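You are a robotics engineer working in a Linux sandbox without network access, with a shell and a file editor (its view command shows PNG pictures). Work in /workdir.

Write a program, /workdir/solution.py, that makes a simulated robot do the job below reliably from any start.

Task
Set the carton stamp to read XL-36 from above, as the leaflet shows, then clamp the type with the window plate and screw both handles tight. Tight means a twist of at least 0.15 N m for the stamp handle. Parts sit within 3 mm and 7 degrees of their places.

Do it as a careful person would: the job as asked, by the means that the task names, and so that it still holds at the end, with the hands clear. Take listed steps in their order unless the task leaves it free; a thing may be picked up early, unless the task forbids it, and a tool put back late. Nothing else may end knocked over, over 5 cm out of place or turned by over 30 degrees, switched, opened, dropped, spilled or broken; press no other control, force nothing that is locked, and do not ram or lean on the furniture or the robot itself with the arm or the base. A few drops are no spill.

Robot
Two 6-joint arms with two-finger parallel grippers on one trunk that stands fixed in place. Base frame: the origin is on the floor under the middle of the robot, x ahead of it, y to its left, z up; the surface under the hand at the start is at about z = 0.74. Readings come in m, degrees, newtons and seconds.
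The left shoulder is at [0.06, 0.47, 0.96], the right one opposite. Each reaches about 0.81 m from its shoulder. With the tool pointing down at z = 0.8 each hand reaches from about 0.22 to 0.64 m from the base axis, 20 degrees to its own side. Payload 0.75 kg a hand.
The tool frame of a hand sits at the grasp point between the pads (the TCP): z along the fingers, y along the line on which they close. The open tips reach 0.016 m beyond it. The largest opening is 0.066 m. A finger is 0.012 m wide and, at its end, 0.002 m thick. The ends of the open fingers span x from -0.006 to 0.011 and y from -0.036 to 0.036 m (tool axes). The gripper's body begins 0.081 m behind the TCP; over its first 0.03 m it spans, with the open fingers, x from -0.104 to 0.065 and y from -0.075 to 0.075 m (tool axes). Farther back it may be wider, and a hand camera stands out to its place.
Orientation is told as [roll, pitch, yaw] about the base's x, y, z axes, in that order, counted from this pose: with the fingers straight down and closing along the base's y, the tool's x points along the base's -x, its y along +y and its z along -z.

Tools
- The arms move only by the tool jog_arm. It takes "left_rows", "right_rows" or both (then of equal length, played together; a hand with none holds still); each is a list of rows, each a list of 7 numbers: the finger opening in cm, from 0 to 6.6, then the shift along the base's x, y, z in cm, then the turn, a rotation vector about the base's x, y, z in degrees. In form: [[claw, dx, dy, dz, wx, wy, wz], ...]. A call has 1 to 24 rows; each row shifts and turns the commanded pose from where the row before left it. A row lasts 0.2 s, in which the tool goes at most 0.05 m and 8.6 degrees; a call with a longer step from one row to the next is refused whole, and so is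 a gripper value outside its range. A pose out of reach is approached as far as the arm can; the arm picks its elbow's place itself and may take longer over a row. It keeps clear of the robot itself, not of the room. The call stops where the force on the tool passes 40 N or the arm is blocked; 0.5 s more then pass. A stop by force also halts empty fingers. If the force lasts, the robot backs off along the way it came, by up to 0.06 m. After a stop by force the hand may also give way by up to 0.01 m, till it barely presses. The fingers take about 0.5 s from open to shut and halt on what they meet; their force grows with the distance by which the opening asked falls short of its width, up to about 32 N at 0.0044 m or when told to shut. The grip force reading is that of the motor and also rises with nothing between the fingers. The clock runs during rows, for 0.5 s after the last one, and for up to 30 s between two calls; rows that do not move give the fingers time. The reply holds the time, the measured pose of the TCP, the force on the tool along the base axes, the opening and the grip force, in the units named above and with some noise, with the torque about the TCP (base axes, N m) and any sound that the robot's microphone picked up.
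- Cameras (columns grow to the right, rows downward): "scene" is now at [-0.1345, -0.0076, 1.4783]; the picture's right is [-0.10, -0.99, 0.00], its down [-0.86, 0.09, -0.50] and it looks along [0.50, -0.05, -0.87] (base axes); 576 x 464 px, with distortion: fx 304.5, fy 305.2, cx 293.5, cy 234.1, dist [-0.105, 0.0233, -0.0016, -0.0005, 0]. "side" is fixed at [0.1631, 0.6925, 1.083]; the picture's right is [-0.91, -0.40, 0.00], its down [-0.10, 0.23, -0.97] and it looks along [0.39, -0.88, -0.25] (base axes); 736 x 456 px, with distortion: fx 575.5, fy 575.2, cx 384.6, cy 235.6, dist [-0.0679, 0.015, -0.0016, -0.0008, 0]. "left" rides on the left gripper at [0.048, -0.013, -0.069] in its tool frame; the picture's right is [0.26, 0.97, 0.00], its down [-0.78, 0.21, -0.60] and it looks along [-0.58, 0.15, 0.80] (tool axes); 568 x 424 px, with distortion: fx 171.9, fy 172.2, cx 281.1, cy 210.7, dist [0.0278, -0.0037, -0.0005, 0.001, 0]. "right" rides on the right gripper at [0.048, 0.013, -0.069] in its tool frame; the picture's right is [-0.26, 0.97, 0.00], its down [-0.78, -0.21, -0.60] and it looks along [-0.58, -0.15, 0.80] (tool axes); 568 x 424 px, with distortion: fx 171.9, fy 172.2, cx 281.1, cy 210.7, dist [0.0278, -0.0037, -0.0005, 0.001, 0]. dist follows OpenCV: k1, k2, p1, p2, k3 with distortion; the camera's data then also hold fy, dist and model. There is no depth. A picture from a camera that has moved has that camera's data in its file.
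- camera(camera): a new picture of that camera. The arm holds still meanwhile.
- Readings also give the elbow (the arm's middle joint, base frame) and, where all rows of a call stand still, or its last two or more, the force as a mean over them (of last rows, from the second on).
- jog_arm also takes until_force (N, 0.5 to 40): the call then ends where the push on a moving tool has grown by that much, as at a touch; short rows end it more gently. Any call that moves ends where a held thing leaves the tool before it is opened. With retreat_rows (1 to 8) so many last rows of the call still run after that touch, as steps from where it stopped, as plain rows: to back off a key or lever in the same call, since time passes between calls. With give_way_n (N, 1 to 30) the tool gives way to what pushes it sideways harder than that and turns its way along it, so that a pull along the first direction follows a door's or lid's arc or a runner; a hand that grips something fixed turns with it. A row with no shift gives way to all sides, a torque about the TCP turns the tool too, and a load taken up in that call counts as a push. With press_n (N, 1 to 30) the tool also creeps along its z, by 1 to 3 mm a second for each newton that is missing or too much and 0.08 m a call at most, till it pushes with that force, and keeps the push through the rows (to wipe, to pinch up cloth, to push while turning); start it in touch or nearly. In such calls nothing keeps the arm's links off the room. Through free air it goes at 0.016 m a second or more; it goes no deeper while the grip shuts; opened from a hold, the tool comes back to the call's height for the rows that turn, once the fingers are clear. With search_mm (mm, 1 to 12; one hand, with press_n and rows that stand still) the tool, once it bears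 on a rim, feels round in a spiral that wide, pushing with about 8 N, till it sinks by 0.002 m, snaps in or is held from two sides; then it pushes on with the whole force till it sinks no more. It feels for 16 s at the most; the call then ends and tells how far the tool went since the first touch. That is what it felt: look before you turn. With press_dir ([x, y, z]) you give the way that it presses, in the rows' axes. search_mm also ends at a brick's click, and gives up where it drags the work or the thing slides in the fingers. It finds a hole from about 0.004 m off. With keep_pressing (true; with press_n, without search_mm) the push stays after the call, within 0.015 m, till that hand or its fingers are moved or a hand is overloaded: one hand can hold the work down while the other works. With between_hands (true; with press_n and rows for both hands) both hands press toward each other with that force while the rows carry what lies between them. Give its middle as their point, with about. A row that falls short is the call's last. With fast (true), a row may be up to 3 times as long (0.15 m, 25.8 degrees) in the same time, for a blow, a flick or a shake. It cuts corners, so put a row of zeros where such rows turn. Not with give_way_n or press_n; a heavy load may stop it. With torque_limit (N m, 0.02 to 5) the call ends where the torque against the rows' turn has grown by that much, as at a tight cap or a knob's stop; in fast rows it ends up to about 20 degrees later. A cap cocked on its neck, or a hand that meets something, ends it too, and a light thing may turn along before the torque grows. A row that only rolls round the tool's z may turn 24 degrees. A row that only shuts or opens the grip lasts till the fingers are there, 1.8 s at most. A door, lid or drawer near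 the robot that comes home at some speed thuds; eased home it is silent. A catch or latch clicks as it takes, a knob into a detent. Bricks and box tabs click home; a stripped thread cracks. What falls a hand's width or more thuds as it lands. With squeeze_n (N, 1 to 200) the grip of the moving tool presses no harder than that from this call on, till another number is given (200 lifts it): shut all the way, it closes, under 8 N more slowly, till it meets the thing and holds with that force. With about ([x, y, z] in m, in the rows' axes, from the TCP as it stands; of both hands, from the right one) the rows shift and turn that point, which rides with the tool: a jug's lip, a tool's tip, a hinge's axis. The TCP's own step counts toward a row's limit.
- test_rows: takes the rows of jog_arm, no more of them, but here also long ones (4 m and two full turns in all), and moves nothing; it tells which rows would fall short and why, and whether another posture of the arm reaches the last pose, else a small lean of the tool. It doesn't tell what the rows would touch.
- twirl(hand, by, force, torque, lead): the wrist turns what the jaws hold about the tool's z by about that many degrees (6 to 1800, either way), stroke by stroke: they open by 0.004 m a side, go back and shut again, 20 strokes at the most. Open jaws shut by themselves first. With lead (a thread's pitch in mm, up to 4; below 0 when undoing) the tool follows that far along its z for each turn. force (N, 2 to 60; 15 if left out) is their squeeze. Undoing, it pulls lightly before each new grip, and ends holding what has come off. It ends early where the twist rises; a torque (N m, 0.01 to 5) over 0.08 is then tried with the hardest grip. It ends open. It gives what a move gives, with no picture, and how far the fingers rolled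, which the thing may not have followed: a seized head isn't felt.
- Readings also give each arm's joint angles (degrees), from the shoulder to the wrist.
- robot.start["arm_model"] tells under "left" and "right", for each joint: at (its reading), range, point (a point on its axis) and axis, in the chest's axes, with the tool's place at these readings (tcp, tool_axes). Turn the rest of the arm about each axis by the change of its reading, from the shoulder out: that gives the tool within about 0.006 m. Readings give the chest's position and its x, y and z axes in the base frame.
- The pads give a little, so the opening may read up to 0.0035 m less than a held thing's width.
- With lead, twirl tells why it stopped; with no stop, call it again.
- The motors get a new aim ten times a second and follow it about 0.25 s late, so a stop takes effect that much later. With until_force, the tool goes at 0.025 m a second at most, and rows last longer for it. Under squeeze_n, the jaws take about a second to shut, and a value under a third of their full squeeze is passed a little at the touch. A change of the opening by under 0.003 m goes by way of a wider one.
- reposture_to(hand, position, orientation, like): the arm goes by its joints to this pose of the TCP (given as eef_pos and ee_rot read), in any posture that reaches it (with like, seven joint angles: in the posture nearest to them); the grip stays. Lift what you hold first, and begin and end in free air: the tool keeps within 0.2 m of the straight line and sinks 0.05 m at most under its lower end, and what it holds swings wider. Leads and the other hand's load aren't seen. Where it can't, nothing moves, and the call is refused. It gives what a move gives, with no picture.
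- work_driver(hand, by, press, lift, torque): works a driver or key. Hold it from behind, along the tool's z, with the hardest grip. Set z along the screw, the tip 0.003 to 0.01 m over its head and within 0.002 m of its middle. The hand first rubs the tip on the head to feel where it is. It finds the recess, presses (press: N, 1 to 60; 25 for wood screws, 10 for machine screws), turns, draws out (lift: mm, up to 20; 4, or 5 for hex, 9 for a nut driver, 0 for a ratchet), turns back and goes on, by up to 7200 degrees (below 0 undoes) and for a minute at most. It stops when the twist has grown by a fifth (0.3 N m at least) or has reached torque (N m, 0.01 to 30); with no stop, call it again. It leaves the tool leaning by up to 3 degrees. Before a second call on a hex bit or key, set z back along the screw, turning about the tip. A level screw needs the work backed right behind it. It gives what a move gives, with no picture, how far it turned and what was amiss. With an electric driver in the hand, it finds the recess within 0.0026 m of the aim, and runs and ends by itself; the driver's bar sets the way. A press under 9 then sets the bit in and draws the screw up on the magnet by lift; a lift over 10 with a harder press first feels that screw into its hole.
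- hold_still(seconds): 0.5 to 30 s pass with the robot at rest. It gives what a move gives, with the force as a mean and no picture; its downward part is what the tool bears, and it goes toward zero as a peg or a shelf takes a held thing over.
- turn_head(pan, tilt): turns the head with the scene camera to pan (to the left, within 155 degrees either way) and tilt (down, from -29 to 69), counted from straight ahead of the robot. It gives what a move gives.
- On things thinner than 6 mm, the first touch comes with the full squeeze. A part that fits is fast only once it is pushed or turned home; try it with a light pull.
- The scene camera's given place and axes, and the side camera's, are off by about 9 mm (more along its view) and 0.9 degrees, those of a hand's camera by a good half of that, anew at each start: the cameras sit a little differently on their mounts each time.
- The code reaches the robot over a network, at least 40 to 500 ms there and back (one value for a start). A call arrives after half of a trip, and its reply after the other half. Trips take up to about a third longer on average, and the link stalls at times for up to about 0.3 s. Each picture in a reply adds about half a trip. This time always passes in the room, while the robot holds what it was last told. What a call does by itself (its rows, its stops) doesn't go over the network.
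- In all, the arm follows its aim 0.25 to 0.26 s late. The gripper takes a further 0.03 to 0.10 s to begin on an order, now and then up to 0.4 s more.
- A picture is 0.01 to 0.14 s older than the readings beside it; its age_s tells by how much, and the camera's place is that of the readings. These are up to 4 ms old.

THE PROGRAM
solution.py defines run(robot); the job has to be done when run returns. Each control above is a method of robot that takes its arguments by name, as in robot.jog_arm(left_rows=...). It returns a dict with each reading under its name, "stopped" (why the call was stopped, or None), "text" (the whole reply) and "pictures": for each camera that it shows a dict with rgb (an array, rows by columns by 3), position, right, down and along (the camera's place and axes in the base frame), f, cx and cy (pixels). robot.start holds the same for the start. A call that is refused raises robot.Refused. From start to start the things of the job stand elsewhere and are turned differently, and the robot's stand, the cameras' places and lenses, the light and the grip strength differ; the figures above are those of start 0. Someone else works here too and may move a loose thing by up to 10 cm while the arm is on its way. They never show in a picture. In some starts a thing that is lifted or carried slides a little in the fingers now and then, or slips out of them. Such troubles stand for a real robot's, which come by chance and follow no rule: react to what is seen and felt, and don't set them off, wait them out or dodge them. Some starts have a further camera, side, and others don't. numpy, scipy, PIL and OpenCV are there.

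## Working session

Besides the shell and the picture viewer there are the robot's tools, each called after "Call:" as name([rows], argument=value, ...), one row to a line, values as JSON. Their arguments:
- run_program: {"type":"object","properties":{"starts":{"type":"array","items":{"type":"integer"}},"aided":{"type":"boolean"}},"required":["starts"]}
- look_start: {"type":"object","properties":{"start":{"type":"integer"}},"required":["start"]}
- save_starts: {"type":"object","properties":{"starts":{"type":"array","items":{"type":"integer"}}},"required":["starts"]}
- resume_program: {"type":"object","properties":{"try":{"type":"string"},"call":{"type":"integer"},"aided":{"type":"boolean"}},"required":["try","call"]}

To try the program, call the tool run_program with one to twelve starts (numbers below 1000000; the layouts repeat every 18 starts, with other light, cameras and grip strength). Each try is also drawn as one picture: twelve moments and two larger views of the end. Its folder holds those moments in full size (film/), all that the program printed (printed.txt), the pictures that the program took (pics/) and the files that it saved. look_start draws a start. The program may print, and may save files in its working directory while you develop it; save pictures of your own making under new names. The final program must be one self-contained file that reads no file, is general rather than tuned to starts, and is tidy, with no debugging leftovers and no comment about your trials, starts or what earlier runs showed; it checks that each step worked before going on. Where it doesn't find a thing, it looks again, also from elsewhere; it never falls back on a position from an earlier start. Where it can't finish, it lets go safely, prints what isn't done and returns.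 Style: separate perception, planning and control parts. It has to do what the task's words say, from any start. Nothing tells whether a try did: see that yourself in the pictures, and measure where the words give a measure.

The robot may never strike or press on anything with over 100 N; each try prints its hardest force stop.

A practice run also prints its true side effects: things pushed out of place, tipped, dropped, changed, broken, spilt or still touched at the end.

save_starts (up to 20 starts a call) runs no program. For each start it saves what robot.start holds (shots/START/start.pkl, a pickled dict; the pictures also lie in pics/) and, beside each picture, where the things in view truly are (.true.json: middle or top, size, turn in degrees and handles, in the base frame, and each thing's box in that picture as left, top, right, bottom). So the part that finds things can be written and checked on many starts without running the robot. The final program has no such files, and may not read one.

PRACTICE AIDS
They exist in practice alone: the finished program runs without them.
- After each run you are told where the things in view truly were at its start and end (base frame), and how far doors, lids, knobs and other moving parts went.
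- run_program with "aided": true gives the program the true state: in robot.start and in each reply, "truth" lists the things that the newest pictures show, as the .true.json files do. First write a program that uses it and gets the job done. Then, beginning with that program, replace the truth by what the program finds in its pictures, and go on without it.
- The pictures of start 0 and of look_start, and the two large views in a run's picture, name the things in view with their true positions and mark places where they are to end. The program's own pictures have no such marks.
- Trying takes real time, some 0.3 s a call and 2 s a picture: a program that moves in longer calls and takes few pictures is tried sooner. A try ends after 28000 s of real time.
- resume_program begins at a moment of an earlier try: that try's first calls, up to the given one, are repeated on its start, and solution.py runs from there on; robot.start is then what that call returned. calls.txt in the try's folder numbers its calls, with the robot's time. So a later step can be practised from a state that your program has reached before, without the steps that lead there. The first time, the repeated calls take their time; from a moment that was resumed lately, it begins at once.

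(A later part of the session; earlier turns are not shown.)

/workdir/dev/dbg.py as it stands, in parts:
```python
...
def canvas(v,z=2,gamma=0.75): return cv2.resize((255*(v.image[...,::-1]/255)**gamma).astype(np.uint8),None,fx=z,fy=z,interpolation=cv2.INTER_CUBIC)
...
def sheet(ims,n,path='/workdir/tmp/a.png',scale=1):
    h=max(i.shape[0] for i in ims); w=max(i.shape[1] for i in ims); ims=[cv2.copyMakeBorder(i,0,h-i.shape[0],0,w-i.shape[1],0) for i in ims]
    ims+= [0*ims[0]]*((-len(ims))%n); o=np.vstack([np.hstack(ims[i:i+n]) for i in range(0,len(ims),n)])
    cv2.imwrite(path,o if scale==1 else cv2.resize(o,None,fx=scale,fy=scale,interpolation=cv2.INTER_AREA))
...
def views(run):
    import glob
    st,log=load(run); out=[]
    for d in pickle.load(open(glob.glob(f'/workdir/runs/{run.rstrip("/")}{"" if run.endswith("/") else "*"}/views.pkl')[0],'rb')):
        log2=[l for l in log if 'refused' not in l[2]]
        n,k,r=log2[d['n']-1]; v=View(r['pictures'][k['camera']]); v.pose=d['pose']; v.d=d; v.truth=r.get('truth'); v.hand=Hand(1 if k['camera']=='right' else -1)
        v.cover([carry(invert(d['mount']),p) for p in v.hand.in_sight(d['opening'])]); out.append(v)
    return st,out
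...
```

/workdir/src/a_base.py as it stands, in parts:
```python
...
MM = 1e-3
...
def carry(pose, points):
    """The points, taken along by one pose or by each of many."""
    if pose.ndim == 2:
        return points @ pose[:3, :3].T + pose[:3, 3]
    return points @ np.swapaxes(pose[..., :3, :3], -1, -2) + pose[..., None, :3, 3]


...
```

```bash
cd /workdir; cat src/f_planner.py src/g_control.py; cat dev/t.py dev/dbg.py
```

```text
# ======================================================================================
# Planning: grasps, regrasps and turning strokes
# ======================================================================================

STEEPEST_TILT = 63 * DEG
FINGER_ROOM = 10 * MM
SLEWS = np.array([0, 10, -10, 20, -20, 30, -30, 40, -40, 55, -55, 70, -70, 85, -85]) * DEG


class Move:
    """One pick and place. The grasp is the tool's pose in the frame of the part."""

    def __init__(self, arm, grasp, width, source, target, square, final):
        self.arm, self.grasp, self.width = arm, grasp, width
        self.source, self.target, self.square, self.final = source, target, square, final


def grasps_of(shape):
    """Tool poses all round each grip of a shape, in its frame, and the width held in each."""
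    grasps, widths, angles = [], [], np.arange(0, 360, 5) * DEG
    for (axis, point, width, overreach), sign in itertools.product(shape.grips, (1, -1)):
        across, square = np.roll(axis, -1), np.eye(4)
        square[:3, :3] = np.c_[across, sign * axis, np.cross(across, sign * axis)]
        grasps.append(shift(point) @ spin(axis, angles) @ square @ shift(overreach * Z - Hand.TIP))
        widths.append(np.full(len(angles), width))
    return np.concatenate(grasps), np.concatenate(widths)


def tightness(room):
    return np.where(room > 0.3 * MM, 2 * (1 - np.minimum(room / (8 * MM), 1)) ** 2, np.inf)


def ground_room(hand, tools):
    """How far the hand keeps above the board and the table."""
    extremes = carry(tools, hand.skin(0)[hand.extremes] * (1, 0, 1))
    return (extremes[..., 2] - BOARD.ground(extremes) - hand.margins[hand.extremes]).min(-1)


def reach_costs(arm, poses, grasps, skew=4 * DEG):
    """How awkward each grasp is for an arm with the part in each pose; infinite if it can't be."""
    ups = poses[:, 2, :3]
    usable = (ups @ grasps[:, :3, 2].T < -np.cos(STEEPEST_TILT)) & (abs(ups @ grasps[:, :3, 1].T) < np.sin(skew))
    rows, columns = np.nonzero(usable)
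    tools = poses[rows] @ grasps[columns]
    tilts = np.arccos(np.clip(-tools[:, 2, 2], -1, 1))
    costs = np.full(usable.shape, np.inf)
    costs[rows, columns] = (4 * strain(arm.calibration.joints(tools)) + tightness(ground_room(arm.hand, tools))
                            + (tilts / (48 * DEG)) ** 3 + 0.3 * abs(tools[:, 2, 1]) / skew)
    return costs


def crowding(arm, solids, tool, opening):
    """The cost of having the hand this close to the solids, beyond that of the ground's nearness."""
    room = clearance(solids, carry(tool, arm.hand.skin(opening)), arm.hand.margins, 8 * MM)
    return max(tightness(room) - min(tightness(ground_room(arm.hand, tool)), 2), 0)


def span(part, tool):
    """How far the fingers must be apart to pass a part."""
    return 2 * abs(carry(invert(tool) @ part.pose, part.shape.corners)[:, 1]).max()


def resting_places(part, others, turns):
    """Poses with each of the turns, at all yaws, on the free spots in front of the stamp."""
    spots = np.mgrid[-0.26:-0.05:0.038, -0.24:0.3:0.045, 0:1].reshape(3, -1).T
    spots[:, 2] = BOARD.ground(spots)
    radius = np.linalg.norm(part.shape.corners - part.shape.centre, axis=1).max() + 14 * MM
    rim = spin(Z, np.arange(12) * 30 * DEG)[:, :3, 0] * radius
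    patch = np.vstack([0 * Z, rim / 2, rim]) + 5 * MM * Z
    spots = [spot for spot in spots
             if (BOARD.ground(spot + patch) == spot[2]).all() and clearance(others, spot + patch) > 4 * MM]
    return np.array([shift(spot) @ spin(Z, yaw) @ part.shape.resting(turn, 0 * Z) for spot in spots
                     for turn in turns for yaw in np.arange(0, 360, 15) * DEG]).reshape(-1, 4, 4)


class Transfer:
    """Finds the cheapest chain of picks and places that takes a part to its goal.

    Without a goal the part is just put somewhere else. Only a part that stands goes to its goal.
    """

    def __init__(self, arms, site, part, goal, avoided=()):
        self.arms, self.part, self.others = arms, part, site.solids(without=part)
        shape = part.shape
        self.grasps, self.widths = grasps_of(shape)
        if part.stands and shape is HANDLE:
            sources, slews = part.pose @ spin(Z, shape.turns), 0 * shape.turns
        else:
            slews = SLEWS[:1 if shape is PLATE else None]
            sources = [nudge(part.pose, np.r_[0 * Z, slew * Z], part.centre) for slew in slews]
        turns = [np.eye(4)] if part.stands else [np.eye(4), turn_of(part.pose)]
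        stops = resting_places(part, self.others, turns)
        goals = np.zeros((0, 4, 4)) if goal is None else goal @ spin(Z, shape.turns)
        self.poses = np.concatenate([sources, stops, goals])
        self.kinds = np.repeat(["source", "stop", "goal"], [len(sources), len(stops), len(goals)])
        self.costs = np.hstack([reach_costs(arm, self.poses, self.grasps) for arm in arms])
        self.costs[:len(sources)] += abs(slews[:, None]) / (4 * DEG)
        self.ready = self.poses[:, 2, 2] > np.cos(12 * DEG)
        self.ready[:len(sources)] &= slews == 0
        for arm, tool in avoided:
            miss = self.poses[:len(sources), None, :3, :3] @ self.grasps[:, :3, :3] - tool[:3, :3]
            self.costs[:len(sources)] += 4 * np.hstack([(other is arm) & (np.linalg.norm(miss, axis=(2, 3)) < 0.4)
                                                        for other in arms])
        places = self.poses[:, :3, 3]
        away = np.linalg.norm(places - part.centre, axis=1)
        if goal is None:
            self.ends = np.where((self.kinds == "stop") & (away > 0.08), 4 * away, np.inf)
        else:
            self.ends = np.where(self.kinds == "goal", 0, np.inf)
            camera_low = (goals[:, None, 2, :3] @ self.grasps[:, :3, 0].T)[:, 0] < 0
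            self.costs[self.kinds == "goal"] += (shape in TYPES) * 1.5 * np.tile(camera_low, len(arms))
            away += np.linalg.norm(places - goal[:3, 3], axis=1)
        self.tolls = np.where(self.kinds == "stop", 3 + 4 * away, np.where(self.kinds == "goal", 0, np.inf))
        self.checked = np.zeros(self.costs.shape, bool)

    def _chain(self):
        """The (pose, action, next pose) steps that are cheapest by the costs known so far."""
        remaining, ready, stages = self.ends, self.ready.astype(int), []
        for _ in range(1 if np.isfinite(self.ends[self.kinds == "stop"]).any() else 4):
            arrivals = self.costs + (remaining + self.tolls)[:, None]
            targets = np.array([arrivals[self.kinds != "goal"].argmin(0), arrivals.argmin(0)])
            totals = self.costs + arrivals[targets, np.arange(targets.shape[1])][ready]
            stages.append((totals.argmin(1), targets))
            remaining = np.minimum(totals.min(1), self.ends)
        pose = remaining[self.kinds == "source"].argmin()
        chain = []
        while np.isfinite(remaining[pose]) and not np.isfinite(self.ends[pose]):
            actions, targets = stages.pop()
            chain.append((pose, actions[pose], targets[ready[pose], actions[pose]]))
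            pose = chain[-1][2]
        return chain

    def _check(self, pose, action):
        arm, index = self.arms[action // len(self.grasps)], action % len(self.grasps)
        tool, width = self.poses[pose] @ self.grasps[index], self.widths[index]
        solids, spanned = self.others, width
        if self.part.shape is PLATE:
            solids = np.concatenate([solids, placed(PLATE.bulk, self.poses[pose])])
        elif self.kinds[pose] == "source":
            spanned = span(self.part, tool)
        self.costs[pose, action] += crowding(arm, solids, tool, spanned + FINGER_ROOM)
        if self.kinds[pose] == "goal":
            self.costs[pose, action] += min(crowding(arm, self.others, tool, width - 3 * MM), 6)
        self.checked[pose, action] = True

    def first_move(self):
        """The first move of the cheapest chain that is clear of everything; or None."""
        for _ in range(300):
            chain = self._chain()
            if not chain:
                return None
            touched = [(pose, action) for source, action, target in chain for pose in (source, target)]
            if all(self.checked[entry] for entry in touched):
                source, action, target = chain[0]
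                index = action % len(self.grasps)
                self.found = chain  # dev
                return Move(self.arms[action // len(self.grasps)], self.grasps[index], self.widths[index],
                            self.poses[source], self.poses[target], self.ready[source], self.kinds[target] == "goal")
            for pose in {pose for pose, _ in touched}:
                for action in np.flatnonzero(np.isfinite(self.costs[pose]) & ~self.checked[pose]):
                    self._check(pose, action)
        return None


def plan_move(arms, site, part, goal, avoided):
    """The part to move next and its move: towards the goal, or else a neighbour out of the way."""
    neighbours = sorted((other for other in site.loose if other is not part and other.shape not in SPARES
                         and np.linalg.norm(other.centre - part.centre) < 0.08),
                        key=lambda other: np.linalg.norm(other.centre - part.centre))
    for moved, place in [(part, goal)] + [(other, None) for other in neighbours]:
        move = Transfer(arms, site, moved, place, avoided).first_move()
        if move:
            return moved, move
    part.inspected = part.visited = False
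    raise Trouble(f"the {part.shape.name} is out of reach")


def plan_put_down(arm, site, part, grasp, width):
    """A free place where a held part can be set down, standing if that can be; or None."""
    others = site.solids()
    poses = resting_places(part, others, part.shape.rests)
    if not len(poses):
        return None
    costs = (reach_costs(arm, poses, grasp[None], 20 * DEG)[:, 0] + 3 * (poses[:, 2, 2] < 0.9)
             + 4 * np.linalg.norm(poses[:, :3, 3] - part.centre, axis=1))
    for index in np.argsort(costs)[:200]:
        if costs[index] + crowding(arm, others, poses[index] @ grasp, width + FINGER_ROOM) < np.inf:
            return poses[index]
    return None


def plan_stroke(arms, site, handle):
    """The arm and its tool poses, in the handle's frame, for the longest easy clockwise stroke."""
    others, turns = site.solids(without=handle), spin(Z, -np.arange(144) * 5 * DEG)
    grasps = grasps_of(HANDLE)[0]
    grasps = grasps[grasps[:, 2, 2] < -np.cos(41 * DEG)]
    strokes = []
    for arm in arms:
        for grasp, costs in zip(grasps, reach_costs(arm, handle.pose @ turns, grasps).T):
            tools = handle.pose @ turns @ grasp
            easy = [cost < 3.5 and crowding(arm, others, tool, 2 * BULB_RADIUS + FINGER_ROOM) < 0.5
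                    for cost, tool in zip(costs[:72], tools)] * 2
            smooth = abs(np.diff(arm.calibration.joints(tools), axis=0)).max(1) < 13 * DEG
            first = 0
            for last in range(143):
                if not easy[last]:
                    first = last + 1
                elif not (smooth[last] and easy[last + 1]):
                    strokes.append((min(last - first, 50) * (2 - grasp[2, 2]) - costs[first:last + 1].mean(),
                                    arm, turns[first:last + 1] @ grasp))
                    first = last + 1
    _, arm, stroke = max(strokes, key=lambda stroke: stroke[0], default=(0, None, ()))
    if len(stroke) < 7:
        raise Trouble("a handle cannot be turned")
    return arm, stroke
# ======================================================================================
# Control: the soft arms
# ======================================================================================

class Arm:
    """Moves one arm, making up for the sag and the friction of its joints."""

    SAG = np.array([0, 0.15, 0.15, 0.55, 0.55, 0]) * DEG
    FRICTION = np.array([0.06, 0.15, 0.34, 0.12, 0.12, 0.1]) * DEG
    FRICTION_PER_LOAD = np.array([0, 0.085, 0, 0, 0, 0]) * DEG
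    EASE = np.array([1, 0.65, 0.7, 1, 1, 1])
    ROWS_PER_CALL = 24

    def __init__(self, robot, name):
        self.robot, self.name = robot, name
        sign = 1 if name == "right" else -1
        self.chain, self.hand = Chain(sign), Hand(sign)
        start = robot.start
        self.shoulder = shift(np.round(start["chest position"], 3) + start["arm_model"][name]["point"][1])
        self.mount = invert(self._tool_read(start)) @ View(start["pictures"][name]).stated
        self.calibration = self.command = None
        self.lean, self.bias, self.adrift = np.zeros(6), np.zeros(6), False
        self.aperture = WIDEST_OPENING
        self._read(start)

    def _tool_read(self, reply):
        tool = shift(reply[f"{self.name}_eef_pos"])
        tool[:3, :3] = Rotation.from_euler("xyz", reply[f"{self.name}_ee_rot"], degrees=True).as_matrix()
        return tool @ DOWN

    def _read(self, reply):
        joints = np.delete(reply[f"{self.name}_joint angles"], 2) * DEG
        miss = reply[f"{self.name}_eef_pos"] - (self.shoulder @ self.chain.tool(joints))[:3, 3]
        self.joints = joints + np.linalg.pinv(self.chain.jacobian(joints, np.zeros(3))[:3], 0.05) @ miss
        self.opening = reply[f"{self.name}_width"]
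        self.reply = reply

    @property
    def tool(self):
        return self.calibration.tool(self.joints)

    def _friction(self, joints):
        return self.FRICTION + self.FRICTION_PER_LOAD * abs(self.chain.loads(joints))

    def _aim(self, joints, lean):
        """The command, in the base frame, under which the joints come to rest at these angles."""
        aim = joints + self.bias - self.SAG * self.chain.loads(joints) + lean * self._friction(joints)
        return self.shoulder @ self.chain.tool(aim)

    def reposture(self, joints):
        """Goes to the posture in free air; afterwards the command is known again."""
        self.bias, self.lean, self.adrift = np.zeros(6), np.zeros(6), False
        self.command = self._aim(joints, self.lean)
        orientation = Rotation.from_matrix((self.command @ DOWN)[:3, :3]).as_euler("xyz", degrees=True)
        self._read(self.robot.reposture_to(
            hand=self.name, position=self.command[:3, 3].tolist(), orientation=orientation.tolist(),
            like=np.insert(joints / DEG, 2, 0).tolist()))

    def _send(self, aims, **options):
        """Takes the command through the aims, a row each; tells why it stopped early, if so."""
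        rows = []
        for aim in aims:
            step = gap(aim, self.command) / spreads(10, 1)
            count = 1 + int(max(np.linalg.norm(step[:3]) / 4.9, np.linalg.norm(step[3:]) / 8.5))
            rows += [[100 * self.aperture] + (step / count).tolist()] * count
            self.command = aim
        for first in range(0, len(rows), self.ROWS_PER_CALL):
            self._read(self.robot.jog_arm(
                **{f"{self.name}_rows": rows[first:first + self.ROWS_PER_CALL]}, **options))
            if self.reply["stopped"]:
                self.command, self.adrift = self._aim(self.joints, 0 * self.lean), True
                return self.reply["stopped"]
        return None

    def follow(self, postures, free=True, **options):
        """Goes through the postures, a row each. In free air it learns from what is left over."""
        motions = np.diff(np.vstack([self.joints, postures]), axis=0)
        leans = []
        for motion in motions:
            self.lean = np.where(abs(motion) > 0.005 * DEG, np.sign(motion), self.lean)
            leans.append(self.lean)
        self.lean = np.clip(self.lean, -self.EASE, self.EASE)
        stopped = self._send(self._aim(np.vstack([self.joints, postures, postures[-1], postures[-1]]),
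                                       np.array([leans[0]] + leans + [leans[-1], self.lean])), **options)
        if free and not stopped:
            self.bias = np.clip(self.bias + 0.7 * (postures[-1] - self.joints), -DEG, DEG)
        return stopped

    def go(self, postures, free=True):
        stopped = self.follow(postures, free)
        if stopped:
            raise Trouble(f"the {self.name} arm stopped: {stopped}")

    def glide(self, goal, speed=0.1, free=True):
        """Goes to the goal in a straight line."""
        self.go(paced(self.chain, straight(self, self.tool, goal), speed), free)

    def travel(self, path, speed=0.2):
        """Goes along a path that ends in free air."""
        self.bias *= 0.5
        self.go(paced(self.chain, path, speed))
        if self.adrift:
            self.reposture(path[-1])

    def settle(self, goal, point, spread, rounds=6):
        """Creeps up on the goal until the pose at a point of the tool is within the spread.

        The stiffer joints move only when that is worth their uncertainty.
        """
        for _ in range(rounds):
            miss = gap(goal, self.tool, carry(self.tool, point)) / spread
            if abs(miss).max() <= 1:
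                return True
            slope = self.calibration.jacobian(self.joints, point) / spread[:, None]
            options = []
            for used in itertools.product((0, 1), repeat=3):
                step = np.linalg.lstsq(slope * (used + (1, 1, 1)), miss, rcond=1e-6)[0] * (used + (1, 1, 1))
                doubt = (step != 0) * (0.03 * DEG + 0.25 * self._friction(self.joints) * (step * self.lean <= 0))
                options.append((((slope @ step - miss) ** 2).sum() + ((slope * doubt) ** 2).sum(), tuple(step)))
            self.go((self.joints + min(options)[1])[None])
        return abs(gap(goal, self.tool, carry(self.tool, point)) / spread).max() <= 1

    def grip(self, aperture, **options):
        """Opens or shuts the fingers with the arm at rest."""
        self.aperture = aperture
        return self._send([self.command], **options)

    def picture(self):
        """A view from the hand's camera with the fingers marked; the joints are read from it."""
        view = View(self.robot.camera(camera=self.name)["pictures"][self.name])
        tool = invert(self.shoulder) @ view.stated @ invert(self.mount)
        miss = gap(tool, self.chain.tool(self.joints))
        self.joints = self.joints + np.linalg.pinv(self.chain.jacobian(self.joints, np.zeros(3)), 0.02) @ miss
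        return view


class Hold:
    """A part between the fingers of a hand."""

    PADS = np.array([4, 0, 9]) * MM

    def __init__(self, arm, part, width):
        self.arm, self.shape, self.width = arm, part.shape, width
        self.grasp = invert(part.pose) @ arm.tool

    @property
    def part(self):
        return Part(self.shape, self.arm.tool @ invert(self.grasp))

    @property
    def firm(self):
        return self.arm.opening > 0.6 * min(self.width, TYPES[2].width)

    def measure(self, view, screens):
        """Finds out from a view of the hand's camera how the part sits; tells if that worked."""
        tool = view.pose @ invert(self.arm.calibration.mount)
        fit = find_held(self.shape, tool @ invert(self.grasp), tool @ shift(self.PADS), view, screens)
        if fit:
            self.grasp = invert(fit.pose) @ self.arm.tool
        return fit is not None

    def move(self, pose, speed=0.04, free=True):
        self.arm.glide(pose @ self.grasp, speed, free)

    def settle(self, pose, spread):
        """Brings the origin of the part to the pose, as exactly as the joints allow."""
        self.arm.settle(pose @ self.grasp, invert(self.grasp)[:3, 3], spread)
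# tracing tail: trace() goes to trace.txt, views to views.pkl, job state to state_N.pkl
np.set_printoptions(precision=1,suppress=True,linewidth=220)
import os as _os, traceback as _tb
_R=None; _F=open('trace.txt','w'); _V=[]; _J=[]; _t0=_time.time()
def trace(tag,*a):
    if tag=='look':
        v,arm=a[:2]; h=_J[0].cell.hold; site=_J[0].cell.site
        _V.append(dict(n=_R.n,pose=v.pose,tool=arm.tool,opening=arm.opening,mount=arm.calibration.mount,ok=a[2],held=h and (h.shape.name,h.part.pose),loose=[(p.shape.name,p.pose,p.range) for p in site.loose],seated=[(p.shape.name,p.pose) for p in site.seated]))
        _pickle.dump(_V,open('views.pkl','wb')); a=(len(_V)-1,arm.name[0])+a[2:]
    if tag in('step','move','mishap'): save_state()
    print(f"{_R.n:4d} {_R.last['time']:5.0f} {tag}",*[np.round(x,1) if isinstance(x,(float,np.floating)) else x for x in a],file=_F,flush=True)
_SH={s.name:s for s in [HANDLE,PLATE]+TYPES+SPARES}
class _P(_pickle.Pickler):
    def persistent_id(s,o):
        if o is _R: return 'robot'
        if o is _R.Refused: return 'refused'
        if isinstance(o,Shape): return 'shape'+o.name
        if isinstance(o,Hand): return 'hand%d'%(o is _J[0].cell.arms[1].hand)
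        if isinstance(o,dict) and 'pictures' in o: return 'reply'
        if type(o) in (Job,Workcell,Arm,Chain,Calibration,Site,Part,Hold) and not getattr(s,'skip',0): return None
class _U(_pickle.Unpickler):
    def persistent_load(s,k): return _R if k=='robot' else _R.Refused if k=='refused' else _R.start if k=='reply' else Hand(1 if k=='hand1' else -1) if k[:4]=='hand' else _SH[k[5:]]
    def find_class(s,m,n): return globals()[n] if n in('Job','Workcell','Arm','Chain','Calibration','Site','Part','Hold') else super().find_class(m,n)
def save_state():
    import sys,types
    m=sys.modules.setdefault(Job.__module__,types.ModuleType(Job.__module__))
    for k in('Job','Workcell','Arm','Chain','Calibration','Site','Part','Hold'): setattr(m,k,globals()[k])
    _P(open(f'state_{_R.n}.pkl','wb')).dump(_J[0])
_run=run; _init=Job.__init__
def _job_init(s,robot): _init(s,robot); _J.append(s)
Job.__init__=_job_init
def resume(path):
    job=_U(open(path,'rb')).load(); _J.append(job); return job
def run(robot):
    global _R
    _R=Recorder(robot)
    try: (main if 'main' in globals() else _run)(_R)
    except Exception: print(_tb.format_exc()[-900:]); print(_tb.format_exc(),file=_F,flush=True)
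    L=open('trace.txt').read().splitlines()
    print('calls',_R.n,'sim',_R.last['time'],'real %.0f'%(_time.time()-_t0),'mishaps',[l[11:70] for l in L if ' mishap ' in l])
import sys; sys.path.insert(0,'/workdir/dev')
import pickle, time
from core import *
import core
np.set_printoptions(precision=2,suppress=True,linewidth=200)
def canvas(v,z=2,gamma=0.75): return cv2.resize((255*(v.image[...,::-1]/255)**gamma).astype(np.uint8),None,fx=z,fy=z,interpolation=cv2.INTER_CUBIC)
def overlay(im,v,shape,pose,z=2,col=(0,255,0),screens=()):
    eye=carry(invert(pose),v.eye); o=shape.outline(eye); o=o[~screened(shape.solids,eye,o.points)]; P=carry(pose,o.points); P=P[v.shows(P)]; P=P[~screened(screens,v.eye,P)]
    for u in (v.project(P)+.5)*z-.5: cv2.circle(im,tuple(int(round(a*8)) for a in u),5,col,-1,cv2.LINE_AA,3)
    return im
def sheet(ims,n,path='/workdir/tmp/a.png',scale=1):
    h=max(i.shape[0] for i in ims); w=max(i.shape[1] for i in ims); ims=[cv2.copyMakeBorder(i,0,h-i.shape[0],0,w-i.shape[1],0) for i in ims]
    ims+= [0*ims[0]]*((-len(ims))%n); o=np.vstack([np.hstack(ims[i:i+n]) for i in range(0,len(ims),n)])
    cv2.imwrite(path,o if scale==1 else cv2.resize(o,None,fx=scale,fy=scale,interpolation=cv2.INTER_AREA))
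def tool_read(r,h):
    T=shift(r[h+'_eef_pos']); T[:3,:3]=Rotation.from_euler('xyz',r[h+'_ee_rot'],degrees=True).as_matrix()@np.diag([-1.,1,-1]); return T
def load(run):
    import glob
    f=open(glob.glob(f'/workdir/runs/{run.rstrip("/")}{"" if run.endswith("/") else "*"}/log.pkl')[0],'rb'); out=[]
    try:
        while True: out.append(pickle.load(f))
    except (EOFError,pickle.UnpicklingError): pass
    return out[0],out[1:]
def views(run):
    import glob
    st,log=load(run); out=[]
    for d in pickle.load(open(glob.glob(f'/workdir/runs/{run.rstrip("/")}{"" if run.endswith("/") else "*"}/views.pkl')[0],'rb')):
        log2=[l for l in log if 'refused' not in l[2]]
        n,k,r=log2[d['n']-1]; v=View(r['pictures'][k['camera']]); v.pose=d['pose']; v.d=d; v.truth=r.get('truth'); v.hand=Hand(1 if k['camera']=='right' else -1)
        v.cover([carry(invert(d['mount']),p) for p in v.hand.in_sight(d['opening'])]); out.append(v)
    return st,out
def crop(v,p,half=50,z=4,gamma=.75):
    u=v.project(np.array(p)); im=cv2.getRectSubPix(v.image,(2*half,2*half),tuple(u)); return cv2.resize((255*(im[...,::-1]/255)**gamma).astype(np.uint8),None,fx=z,fy=z,interpolation=cv2.INTER_CUBIC)
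class FakeRobot:
    def __init__(s,st): s.start=st
def replay(run):
    """yields (name, arm, view, d) with joints as read"""
    import glob
    st,log=load(run); log=[l for l in log if 'refused' not in l[2]]; arms={n:Arm(FakeRobot(st),n) for n in('left','right')}
    D={d['n']:d for d in pickle.load(open(glob.glob(f'/workdir/runs/{run.rstrip("/")}{"" if run.endswith("/") else "*"}/views.pkl')[0],'rb'))}
    for i,(n,k,r) in enumerate(log):
        if 'time' in r:
            for a in arms.values(): a._read(r)
        if n=='camera' and k['camera']=='scene' and arms['left'].calibration is None:
            B=find_board(View(r['pictures']['scene']))
            for a in arms.values(): a.calibration=Calibration(a.chain,invert(B)@a.shoulder,a.mount)
        elif n=='camera' and k['camera'] in arms:
            a=arms[k['camera']]; a.robot.camera=lambda camera:r; v=a.picture(); v.d=D.get(i+1,{}); yield a,v
def survey():
    for run,L in pickle.load(open('/workdir/tmp/survey.pkl','rb')).items():
        for im,f,c,k,pose,free,d in L:
            v=View(dict(rgb=im,f=f[0],fy=f[1],cx=c[0],cy=c[1],dist=k,right=X,down=Y,along=Z,position=0*X)); v.pose=pose; v.free=free; v.d=d; v.run=run; yield v
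NAMES={'letter x type':0,'letter l type':1,'dash type':2,'figure three type':3,'figure six type':4}
def shape_of(name): return TYPES[NAMES[name]] if name in NAMES else PLATE if 'plate' in name else HANDLE
def crop_overlay(v,shape,pose,p,half=45,z=3,col=(0,255,0)):
    im=crop(v,p,half,z); u0=v.project(np.array(p)); eye=carry(invert(pose),v.eye); o=shape.outline(eye); o=o[~screened(shape.solids,eye,o.points)]
    for u in (v.project(carry(pose,o.points))-u0+half)*z-.5: cv2.circle(im,tuple(int(round(a*8)) for a in u),4,col,-1,cv2.LINE_AA,3)
    return im
```

```bash
cd /workdir; cat runs/018_start2/trace.txt | cut -c1-200; ls runs/018_start2
```

```text
   0     0 step finding the stamp
  12    23 calibrated left 4 [ 0.   0.3  0.1 -1.1  1.5 -0.1] [-1.9  6.2 -1.4]
  19    46 calibrated right 3 [ 0.  -0.1  0.3  1.9 -0.6  1.9] [1.2 3.1 0.8]
  19    46 step setting the type X
  21    55 look 0 r True [ 0.1  0.7  0.  -0.   0.   0. ]
  21    55 move X right True [-131.2   51.7   15.8] True [ 0.  36.3  0. ]
  23    62 look 1 r True [-0.2  0.3  0.1 -0.1  0.  -0.1]
  27    71 at grasp [ 0.5  1.  -0.2  0.1 -0.   0.4]
  28    72 gripped 31.0 32.0
  32    81 look 2 r True [-0.   0.   0.2  0.   0.  -0. ]
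  32    81 held X 0.98/108 0.98/108 [-0.4 -0.9  0.3 -0.3  0.4 -0.4] [-0.4 -0.9  0.5 -0.4  0.5 -0.5] False
  34    85 look 3 r True [-0.2  0.1 -0.2  0.   0.   0. ]
  34    85 held X 0.95/105 0.95/105 [ 0.   0.  -0.  -0.1  0.1  0. ] [ 0.   0.  -0.  -0.1  0.1  0. ] False
  38    92 aligned [ 0.4  0.3  0.7 -0.2  0.3 -0.1]
  39    94 lowered [  0.   -2.4 -10.   -0.1   0.3  -0. ]
  40    94 look 4 r True [-0.2  0.2  0.4  0.  -0.   0. ]
  40    94 held X 0.95/105 0.94/104 [-0.1  0.1 -0.2  0.   0.1  0. ] [-0.   0.1 -0.3  0.   0.1  0.1] False
  40    94 foot -9.6
  42    99 slid [ 0.3  0.2  0.2 -0.   0.1  0. ]
  45   102 look 5 r True [-0.1  0.  -0.   0.   0.  -0. ]
  45   102 seated X 0.98/83 [ 0.6 35.9 -0.3] [ 0.1 -0.7  0.2]
  45   102 step setting the type L
  47   105 look 6 r True [-0.5  0.2 -0.1 -0.1 -0.1 -0. ]
  47   105 move L right True [-105.3  -25.3   15.8] True [ 0.  16.1  0. ]
  49   112 look 7 r True [ 0.1  0.5  0.  -0.1  0.  -0. ]
  51   116 at grasp [ 0.3 -0.9 -0.3 -0.2 -0.1 -0.4]
  52   118 gripped 31.0 32.0
  55   125 look 8 r True [ 0.1 -0.2 -0.   0.  -0.   0. ]
  55   125 held L 0.97/80 0.96/78 [-0.1 -1.   0.3 -0.5  0.5 -0.3] [-0.4 -1.2  1.1 -0.9  0.7 -0.4] False
  57   128 look 9 r True [0.2 0.1 0.  0.  0.  0. ]
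  57   128 held L 0.93/76 0.93/76 [ 0.1 -0.3  0.2 -0.1  0.1  0. ] [-0.  -0.3  0.4 -0.2  0.1  0.1] False
  57   128 aligned [-0.5 -0.   1.2  0.  -0.1 -0.3]
  58   131 lowered [ 0.7  1.2 -5.   0.1  0.  -0.1]
  59   131 look 10 r True [-0.1 -0.  -0.   0.1 -0.1  0. ]
  59   131 held L 0.92/66 0.92/66 [-0.  -0.1 -0.1 -0.   0.4 -0. ] [-0.  -0.1 -0.1  0.1  0.8  0. ] False
  59   131 foot -4.9
  61   136 slid [ 0.4 -0.   0.2 -0.3  0.4  0. ]
  64   139 look 11 r True [ 0.1 -0.   0.2  0.   0.   0. ]
  64   139 seated L 0.97/58 [ 0.8 16.6 -0. ] [ 1.9 -1.9  0.1]
  64   139 step setting the type -
  66   143 look 12 r True [-0.1 -0.2  0.  -0.  -0.   0.1]
  66   143 move - right True [-163.2    3.5    5. ] True [0.  0.6 0. ]
  69   151 look 13 r True [ 0.2  0.3 -0.1 -0.   0.   0. ]
  71   156 at grasp [ 0.3 -0.5  0.6  0.2  0.  -0.3]
  72   158 gripped 31.0 32.0
  76   168 look 14 r True [-0.2 -0.2 -0.2  0.   0.   0. ]
  76   168 held - 0.99/53 0.98/52 [-0.   0.1  0.1 -0.3  0.3 -0.1] [-0.3  0.   0.5 -0.6  0.5 -0.3] False
  78   172 look 15 r True [-0.3 -0.2 -0.1  0.   0.   0. ]
  78   172 held - 0.91/48 0.91/48 [ 0.2  0.1 -0.   0.   0.1 -0. ] [ 0.2  0.1 -0.2  0.1  0.   0. ] False
  79   174 aligned [-0.4  0.7 -0.5  0.3  0.2 -0.1]
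  80   177 lowered [ 0.2 -0.3 -7.3 -0.1 -0.3  0.3]
  81   177 look 16 r True [ 0.  -0.  -0.1  0.   0.   0. ]
  81   177 held - 0.92/49 0.96/49 [ 0.2  0.3 -0.2 -0.2  0.6  0.1] [ 0.1  0.3 -0.2 -0.6  0.8 -0. ] False
  81   177 foot -6.9
  83   181 slid [ 0.6  0.5  0.6 -0.  -0.   0. ]
  86   185 look 17 r True [0.1 0.1 0.  0.  0.  0. ]
  86   185 seated - 0.97/36 [0.4 0.6 0.4] [ 0.3 -0.2 -0.2]
  86   185 step setting the type 3
  90   196 look 18 l True [-0.9 -0.5 -0.  -0.1 -0.2 -0. ]
  90   196 move 3 left False [137.9 269.5   4.9] True [-70.  75.   0.]
  92   200 look 19 l True [-0.1 -0.5 -0.1 -0.   0.  -0. ]
  95   207 at grasp [ 0.9  1.  -1.   0.3 -0.4  0.4]
  96   208 gripped 31.0 32.0
  99   214 look 20 l True [-0.4 -0.7 -0.3  0.  -0.1 -0. ]
  99   214 held 3 0.95/100 0.79/84 [-1.8 -0.7  0.5  0.1 -0.3 -0.2] [-1.4 -0.8 -1.1 -0.5 -6.  -0.2] False
 101   220 set down [ 1.5 -0.8 -1.7 -0.1 -0.4 -0.1]
 103   223 move 3 right True [-68.6  74.2  16. ] True [  0.  -15.4   0. ]
 108   238 look 21 r True [ 0.2 -0.2  0.1 -0.1  0.  -0. ]
 110   241 look 22 r True [-0.3 -0.  -0.1  0.  -0.1 -0.1]
 110   241 move 3 right True [-67.   75.3  15.9] True [  0.  -15.4   0. ]
 112   244 look 23 r True [ 0.3 -0.1  0.  -0.1  0.   0. ]
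 116   252 at grasp [ 0.6  0.1 -0.1  0.1 -0.2 -0.3]
 117   254 gripped 31.0 32.0
 121   265 look 24 r True [ 0.2 -0.1  0.   0.  -0.   0. ]
 121   265 held 3 0.97/100 0.96/99 [-0.3 -0.3  0.5 -0.2 -0.  -0.3] [-0.3 -0.4  0.6 -0.3  0.1 -0.4] False
 123   269 look 25 r True [-0.1 -0.1 -0.1  0.  -0.   0. ]
 123   269 held 3 0.96/99 0.96/99 [ 0.1 -0.2 -0.   0.   0.   0.1] [ 0.1 -0.2  0.   0.   0.1  0.1] False
 126   274 aligned [-0.2 -0.4 -1.2  0.2  0.2  0.1]
 127   276 lowered [-0.4 -1.3 -4.1 -0.1  0.5  0.1]
 128   276 look 26 r True [-0.1  0.1 -0.   0.  -0.   0. ]
 128   276 held 3 0.93/97 0.93/97 [ 0.1  0.2 -0.3  0.   0.   0. ] [ 0.3  0.2 -0.6  0.1 -0.1  0. ] False
 128   276 foot -3.8
 130   281 slid [ 1.   0.2  2.6 -0.1  0.2  0. ]
 133   285 look 27 r True [-0.1 -0.2  0.   0.  -0.   0. ]
 133   285 seated 3 0.97/72 [  0.4 -15.3   1.7] [ 1.  -0.6  0.1]
 133   285 step setting the type 6
 135   288 look 28 r True [ 0.3  0.1 -0.2 -0.   0.1 -0.1]
 137   291 look 29 r True [-0.3  0.1  0.  -0.  -0.   0. ]
 139   295 look 30 r True [ 0.2 -0.1  0.3  0.  -0.  -0. ]
 141   298 look 31 r True [ 0.2  0.4 -0.3 -0.1  0.  -0.1]
 143   302 look 32 r True [ 0.1 -0.   0.  -0.   0.  -0. ]
 145   305 look 33 r False [ 0. -0.  0.  0.  0.  0.]
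 147   309 look 34 r False [-0. -0.  0.  0.  0.  0.]
 150   318 look 35 l True [ 0.   0.1 -0.  -0.  -0.  -0. ]
 152   320 look 36 l True [-0.1 -0.1 -0.2  0.   0.1  0. ]
 154   324 look 37 l True [ 0.6 -0.1 -0.3  0.1  0.1 -0.2]
 156   328 look 38 l False [ 0.  0. -0.  0.  0.  0.]
 159   335 look 39 r True [ 0.1 -0.2 -0.3  0.  -0.1  0. ]
 159   335 mishap the 6 is not to be found
 163   340 look 40 r True [ 0.2  0.1  0.2 -0.   0.   0. ]
 165   344 look 41 r True [ 0.  -0.2  0.2  0.  -0.   0. ]
 167   348 look 42 r True [-0.   0.4 -0.1 -0.1  0.  -0.1]
 169   352 look 43 r True [ 0.4  0.1  0.2  0.   0.1 -0. ]
 171   355 look 44 r False [-0.  0. -0.  0.  0.  0.]
 173   358 look 45 r False [ 0.  0. -0.  0.  0.  0.]
 176   367 look 46 l True [-0.2  0.2  0.2 -0.  -0.  -0. ]
 178   370 look 47 l True [ 0.  -0.  -0.1  0.   0.   0.1]
 180   374 look 48 l True [ 0.5 -0.2 -0.   0.   0.1 -0.1]
 182   377 look 49 l False [ 0.  0. -0.  0.  0.  0.]
 185   385 look 50 r True [-0.  -0.3 -0.1  0.  -0.1  0. ]
 185   385 mishap the 6 is not to be found
 189   390 look 51 r True [ 0.   0.1  0.2 -0.1  0.   0. ]
 191   394 look 52 r True [-0.  -0.2  0.3  0.  -0.  -0. ]
 193   398 look 53 r True [ 0.2  0.4 -0.2 -0.1  0.  -0.1]
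 195   402 look 54 r True [ 0.1 -0.   0.  -0.   0.  -0. ]
 197   405 look 55 r False [-0.  0.  0.  0.  0.  0.]
 199   408 look 56 r False [ 0. -0.  0.  0.  0.  0.]
 202   417 look 57 l True [-0.1  0.2 -0.2 -0.  -0.  -0. ]
 204   420 look 58 l True [ 0.2 -0.  -0.   0.  -0.   0.1]
 206   424 look 59 l True [ 0.4  0.1 -0.3  0.   0.1 -0.1]
 208   427 look 60 l False [0. 0. 0. 0. 0. 0.]
 211   435 look 61 r True [ 0.2 -0.2 -0.2  0.  -0.1  0. ]
 211   435 mishap the 6 is not to be found
 215   440 look 62 r True [-0.   0.  -0.1 -0.   0.   0. ]
 217   444 look 63 r True [-0.2 -0.4 -0.   0.  -0.  -0. ]
 219   448 look 64 r True [ 0.2  0.4 -0.2 -0.1  0.  -0.1]
 221   452 look 65 r True [ 0.1 -0.1  0.2 -0.   0.1 -0. ]
 223   455 look 66 r False [-0.  0. -0.  0.  0.  0.]
 225   458 look 67 r False [0. 0. 0. 0. 0. 0.]
 228   467 look 68 l True [-0.2  0.1  0.  -0.  -0.  -0. ]
 230   470 look 69 l True [ 0.1 -0.2 -0.3  0.   0.   0.1]
 232   474 look 70 l True [ 0.6 -0.3 -0.1  0.1  0.1 -0.1]
 234   477 look 71 l False [ 0. -0.  0.  0.  0.  0.]
 237   485 look 72 r True [ 0.  -0.1 -0.2  0.  -0.1  0. ]
 237   485 mishap the 6 is not to be found
 241   490 look 73 r True [-0.1  0.1 -0.1 -0.   0.   0. ]
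 243   494 look 74 r True [ 0.1 -0.2  0.1  0.  -0.  -0. ]
 245   498 look 75 r True [ 0.3  0.3 -0.1 -0.1  0.  -0.1]
 247   502 look 76 r True [ 0.2 -0.  -0.1  0.   0.1 -0. ]
 249   505 look 77 r False [0. 0. 0. 0. 0. 0.]
 251   508 look 78 r False [0. 0. 0. 0. 0. 0.]
 254   517 look 79 l True [ 0.   0.1 -0.  -0.  -0.  -0. ]
 256   520 look 80 l True [ 0.   0.  -0.1  0.   0.   0.1]
 258   524 look 81 l True [ 0.4 -0.3 -0.3  0.1  0.1 -0.1]
 260   527 look 82 l False [ 0.  0. -0.  0.  0.  0.]
 263   535 look 83 r True [-0.  -0.2 -0.1  0.  -0.1  0. ]
 263   535 mishap the 6 is not to be found
 267   540 look 84 r True [ 0.1 -0.1  0.  -0.  -0.   0. ]
 269   544 look 85 r True [ 0.1 -0.4  0.1  0.  -0.   0. ]
 271   548 look 86 r True [-0.1  0.5 -0.1 -0.1  0.  -0.1]
 273   552 look 87 r True [ 0.2 -0.1  0.2 -0.   0.  -0. ]
 275   555 look 88 r False [-0. -0.  0.  0.  0.  0.]
 277   558 look 89 r False [-0.  0.  0.  0.  0.  0.]
 280   567 look 90 l True [-0.   0.1 -0.1 -0.  -0.   0. ]
 282   570 look 91 l True [ 0.1 -0.1 -0.1 -0.   0.   0.1]
 284   574 look 92 l True [ 0.6 -0.4 -0.2  0.1  0.1 -0.1]
 286   577 look 93 l False [0. 0. 0. 0. 0. 0.]
 289   585 look 94 r True [ 0.1 -0.3 -0.1  0.  -0.   0. ]
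 289   585 mishap the 6 is not to be found
 293   590 look 95 r True [-0.  -0.  -0.2 -0.   0.   0. ]
 295   594 look 96 r True [ 0.1 -0.   0.1  0.  -0.  -0. ]
 297   598 look 97 r True [ 0.1  0.3 -0.1 -0.1  0.  -0.1]
 299   602 look 98 r True [ 0.1  0.1 -0.1  0.   0.1 -0. ]
 301   604 look 99 r False [0. 0. 0. 0. 0. 0.]
 303   608 look 100 r False [ 0.  0. -0.  0.  0.  0.]
 306   617 look 101 l True [-0.  -0.  -0.2 -0.  -0.  -0. ]
 308   620 look 102 l True [-0.2 -0.1  0.2 -0.   0.   0.1]
 310   624 look 103 l True [ 0.3 -0.4 -0.3  0.   0.1 -0.1]
 312   627 look 104 l False [0. 0. 0. 0. 0. 0.]
 315   634 look 105 r True [ 0.  -0.2  0.1  0.  -0.1  0.1]
 315   634 mishap the 6 is not to be found
calls.txt
film
film.png
log.pkl
pics
printed.txt
solution.py
state_0.pkl
state_103.pkl
state_110.pkl
state_133.pkl
state_159.pkl
state_185.pkl
state_19.pkl
state_21.pkl
state_211.pkl
state_237.pkl
state_263.pkl
state_289.pkl
state_315.pkl
state_45.pkl
state_47.pkl
state_64.pkl
state_66.pkl
state_86.pkl
state_90.pkl
trace.txt
views.pkl
```

```bash
cd /workdir; cat > tmp/q1.py <<'E'
import sys; sys.path.insert(0,'/workdir/dev')
from dbg import *
st,V=views('018')
for i in (0,12,18,19,20,27,35,36,37,38):
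    print(i,[(n,(carry(p,np.array([0,0,.016]))/MM).round().tolist(),round(float(p[2,2]),1),round(r,2)) for n,p,r in V[i].d['loose']])
sheet([canvas(V[i],1) for i in (18,19,35,36,37,38)],2)
print([(t['name'],t.get('middle')) for t in st['truth']])
E
python tmp/q1.py
```

```text
0 [('2', [138.0, 270.0, 5.0], 1.0, np.float64(0.36)), ('plate', [120.0, -70.0, 26.0], 1.0, np.float64(0.23)), ('6', [-135.0, 270.0, 5.0], 1.0, np.float64(0.22)), ('L', [-105.0, -26.0, 16.0], 1.0, np.float64(0.21)), ('X', [-132.0, 52.0, 16.0], 1.0, inf), ('-', [-163.0, 4.0, 5.0], 1.0, np.float64(0.23)), ('handle', [-137.0, 129.0, 16.0], 1.0, np.float64(0.24)), ('handle', [-127.0, -115.0, 16.0], 1.0, np.float64(0.2))]
12 [('2', [138.0, 270.0, 5.0], 1.0, np.float64(0.36)), ('plate', [121.0, -70.0, 26.0], 1.0, np.float64(0.23)), ('6', [-135.0, 270.0, 5.0], 1.0, np.float64(0.22)), ('handle', [-127.0, -115.0, 16.0], 1.0, np.float64(0.17)), ('-', [-163.0, 4.0, 5.0], 1.0, inf), ('handle', [-137.0, 130.0, 16.0], 1.0, np.float64(0.17))]
18 [('2', [138.0, 270.0, 5.0], 1.0, inf), ('plate', [120.0, -70.0, 26.0], 1.0, np.float64(0.22)), ('6', [-135.0, 270.0, 5.0], 1.0, np.float64(0.22)), ('handle', [-127.0, -116.0, 16.0], 1.0, np.float64(0.17)), ('handle', [-137.0, 130.0, 16.0], 1.0, np.float64(0.17))]
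19 [('plate', [120.0, -70.0, 26.0], 1.0, np.float64(0.22)), ('6', [-135.0, 270.0, 5.0], 1.0, np.float64(0.22)), ('handle', [-127.0, -116.0, 16.0], 1.0, np.float64(0.17)), ('handle', [-137.0, 130.0, 16.0], 1.0, np.float64(0.17)), ('3', [138.0, 270.0, 5.0], 1.0, np.float64(0.16))]
20 [('plate', [120.0, -70.0, 26.0], 1.0, np.float64(0.22)), ('6', [-135.0, 270.0, 5.0], 1.0, np.float64(0.22)), ('handle', [-127.0, -116.0, 16.0], 1.0, np.float64(0.17)), ('handle', [-137.0, 130.0, 16.0], 1.0, np.float64(0.17))]
27 [('plate', [121.0, -70.0, 26.0], 1.0, np.float64(0.21)), ('6', [-135.0, 270.0, 5.0], 1.0, np.float64(0.22)), ('handle', [-127.0, -116.0, 16.0], 1.0, np.float64(0.17)), ('handle', [-138.0, 129.0, 16.0], 1.0, np.float64(0.17))]
35 [('plate', [120.0, -70.0, 26.0], 1.0, np.float64(0.19)), ('6', [-135.0, 270.0, 5.0], 1.0, inf), ('handle', [-127.0, -116.0, 16.0], 1.0, np.float64(0.17)), ('handle', [-137.0, 129.0, 16.0], 1.0, np.float64(0.17))]
36 [('plate', [120.0, -70.0, 26.0], 1.0, np.float64(0.19)), ('handle', [-127.0, -116.0, 16.0], 1.0, np.float64(0.17)), ('handle', [-137.0, 129.0, 16.0], 1.0, np.float64(0.17)), ('6', [-135.0, 270.0, 5.0], 1.0, inf)]
37 [('plate', [120.0, -70.0, 26.0], 1.0, np.float64(0.19)), ('handle', [-127.0, -116.0, 16.0], 1.0, np.float64(0.17)), ('handle', [-137.0, 129.0, 16.0], 1.0, np.float64(0.17)), ('6', [-135.0, 270.0, 5.0], 1.0, inf)]
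38 [('plate', [120.0, -70.0, 26.0], 1.0, np.float64(0.19)), ('handle', [-127.0, -116.0, 16.0], 1.0, np.float64(0.17)), ('handle', [-137.0, 129.0, 16.0], 1.0, np.float64(0.17)), ('6', [-135.0, 270.0, 5.0], 1.0, inf)]
[('letter x type', None), ('letter l type', None), ('dash type', None), ('figure three type', None), ('figure six type', None), ('window plate', None), ('stamp handle', None), ('stamp handle', None), ('figure two type', None), ('figure four type', None), ('letter m type', None), ('stamp frame', None), ('stamp board', None)]
```

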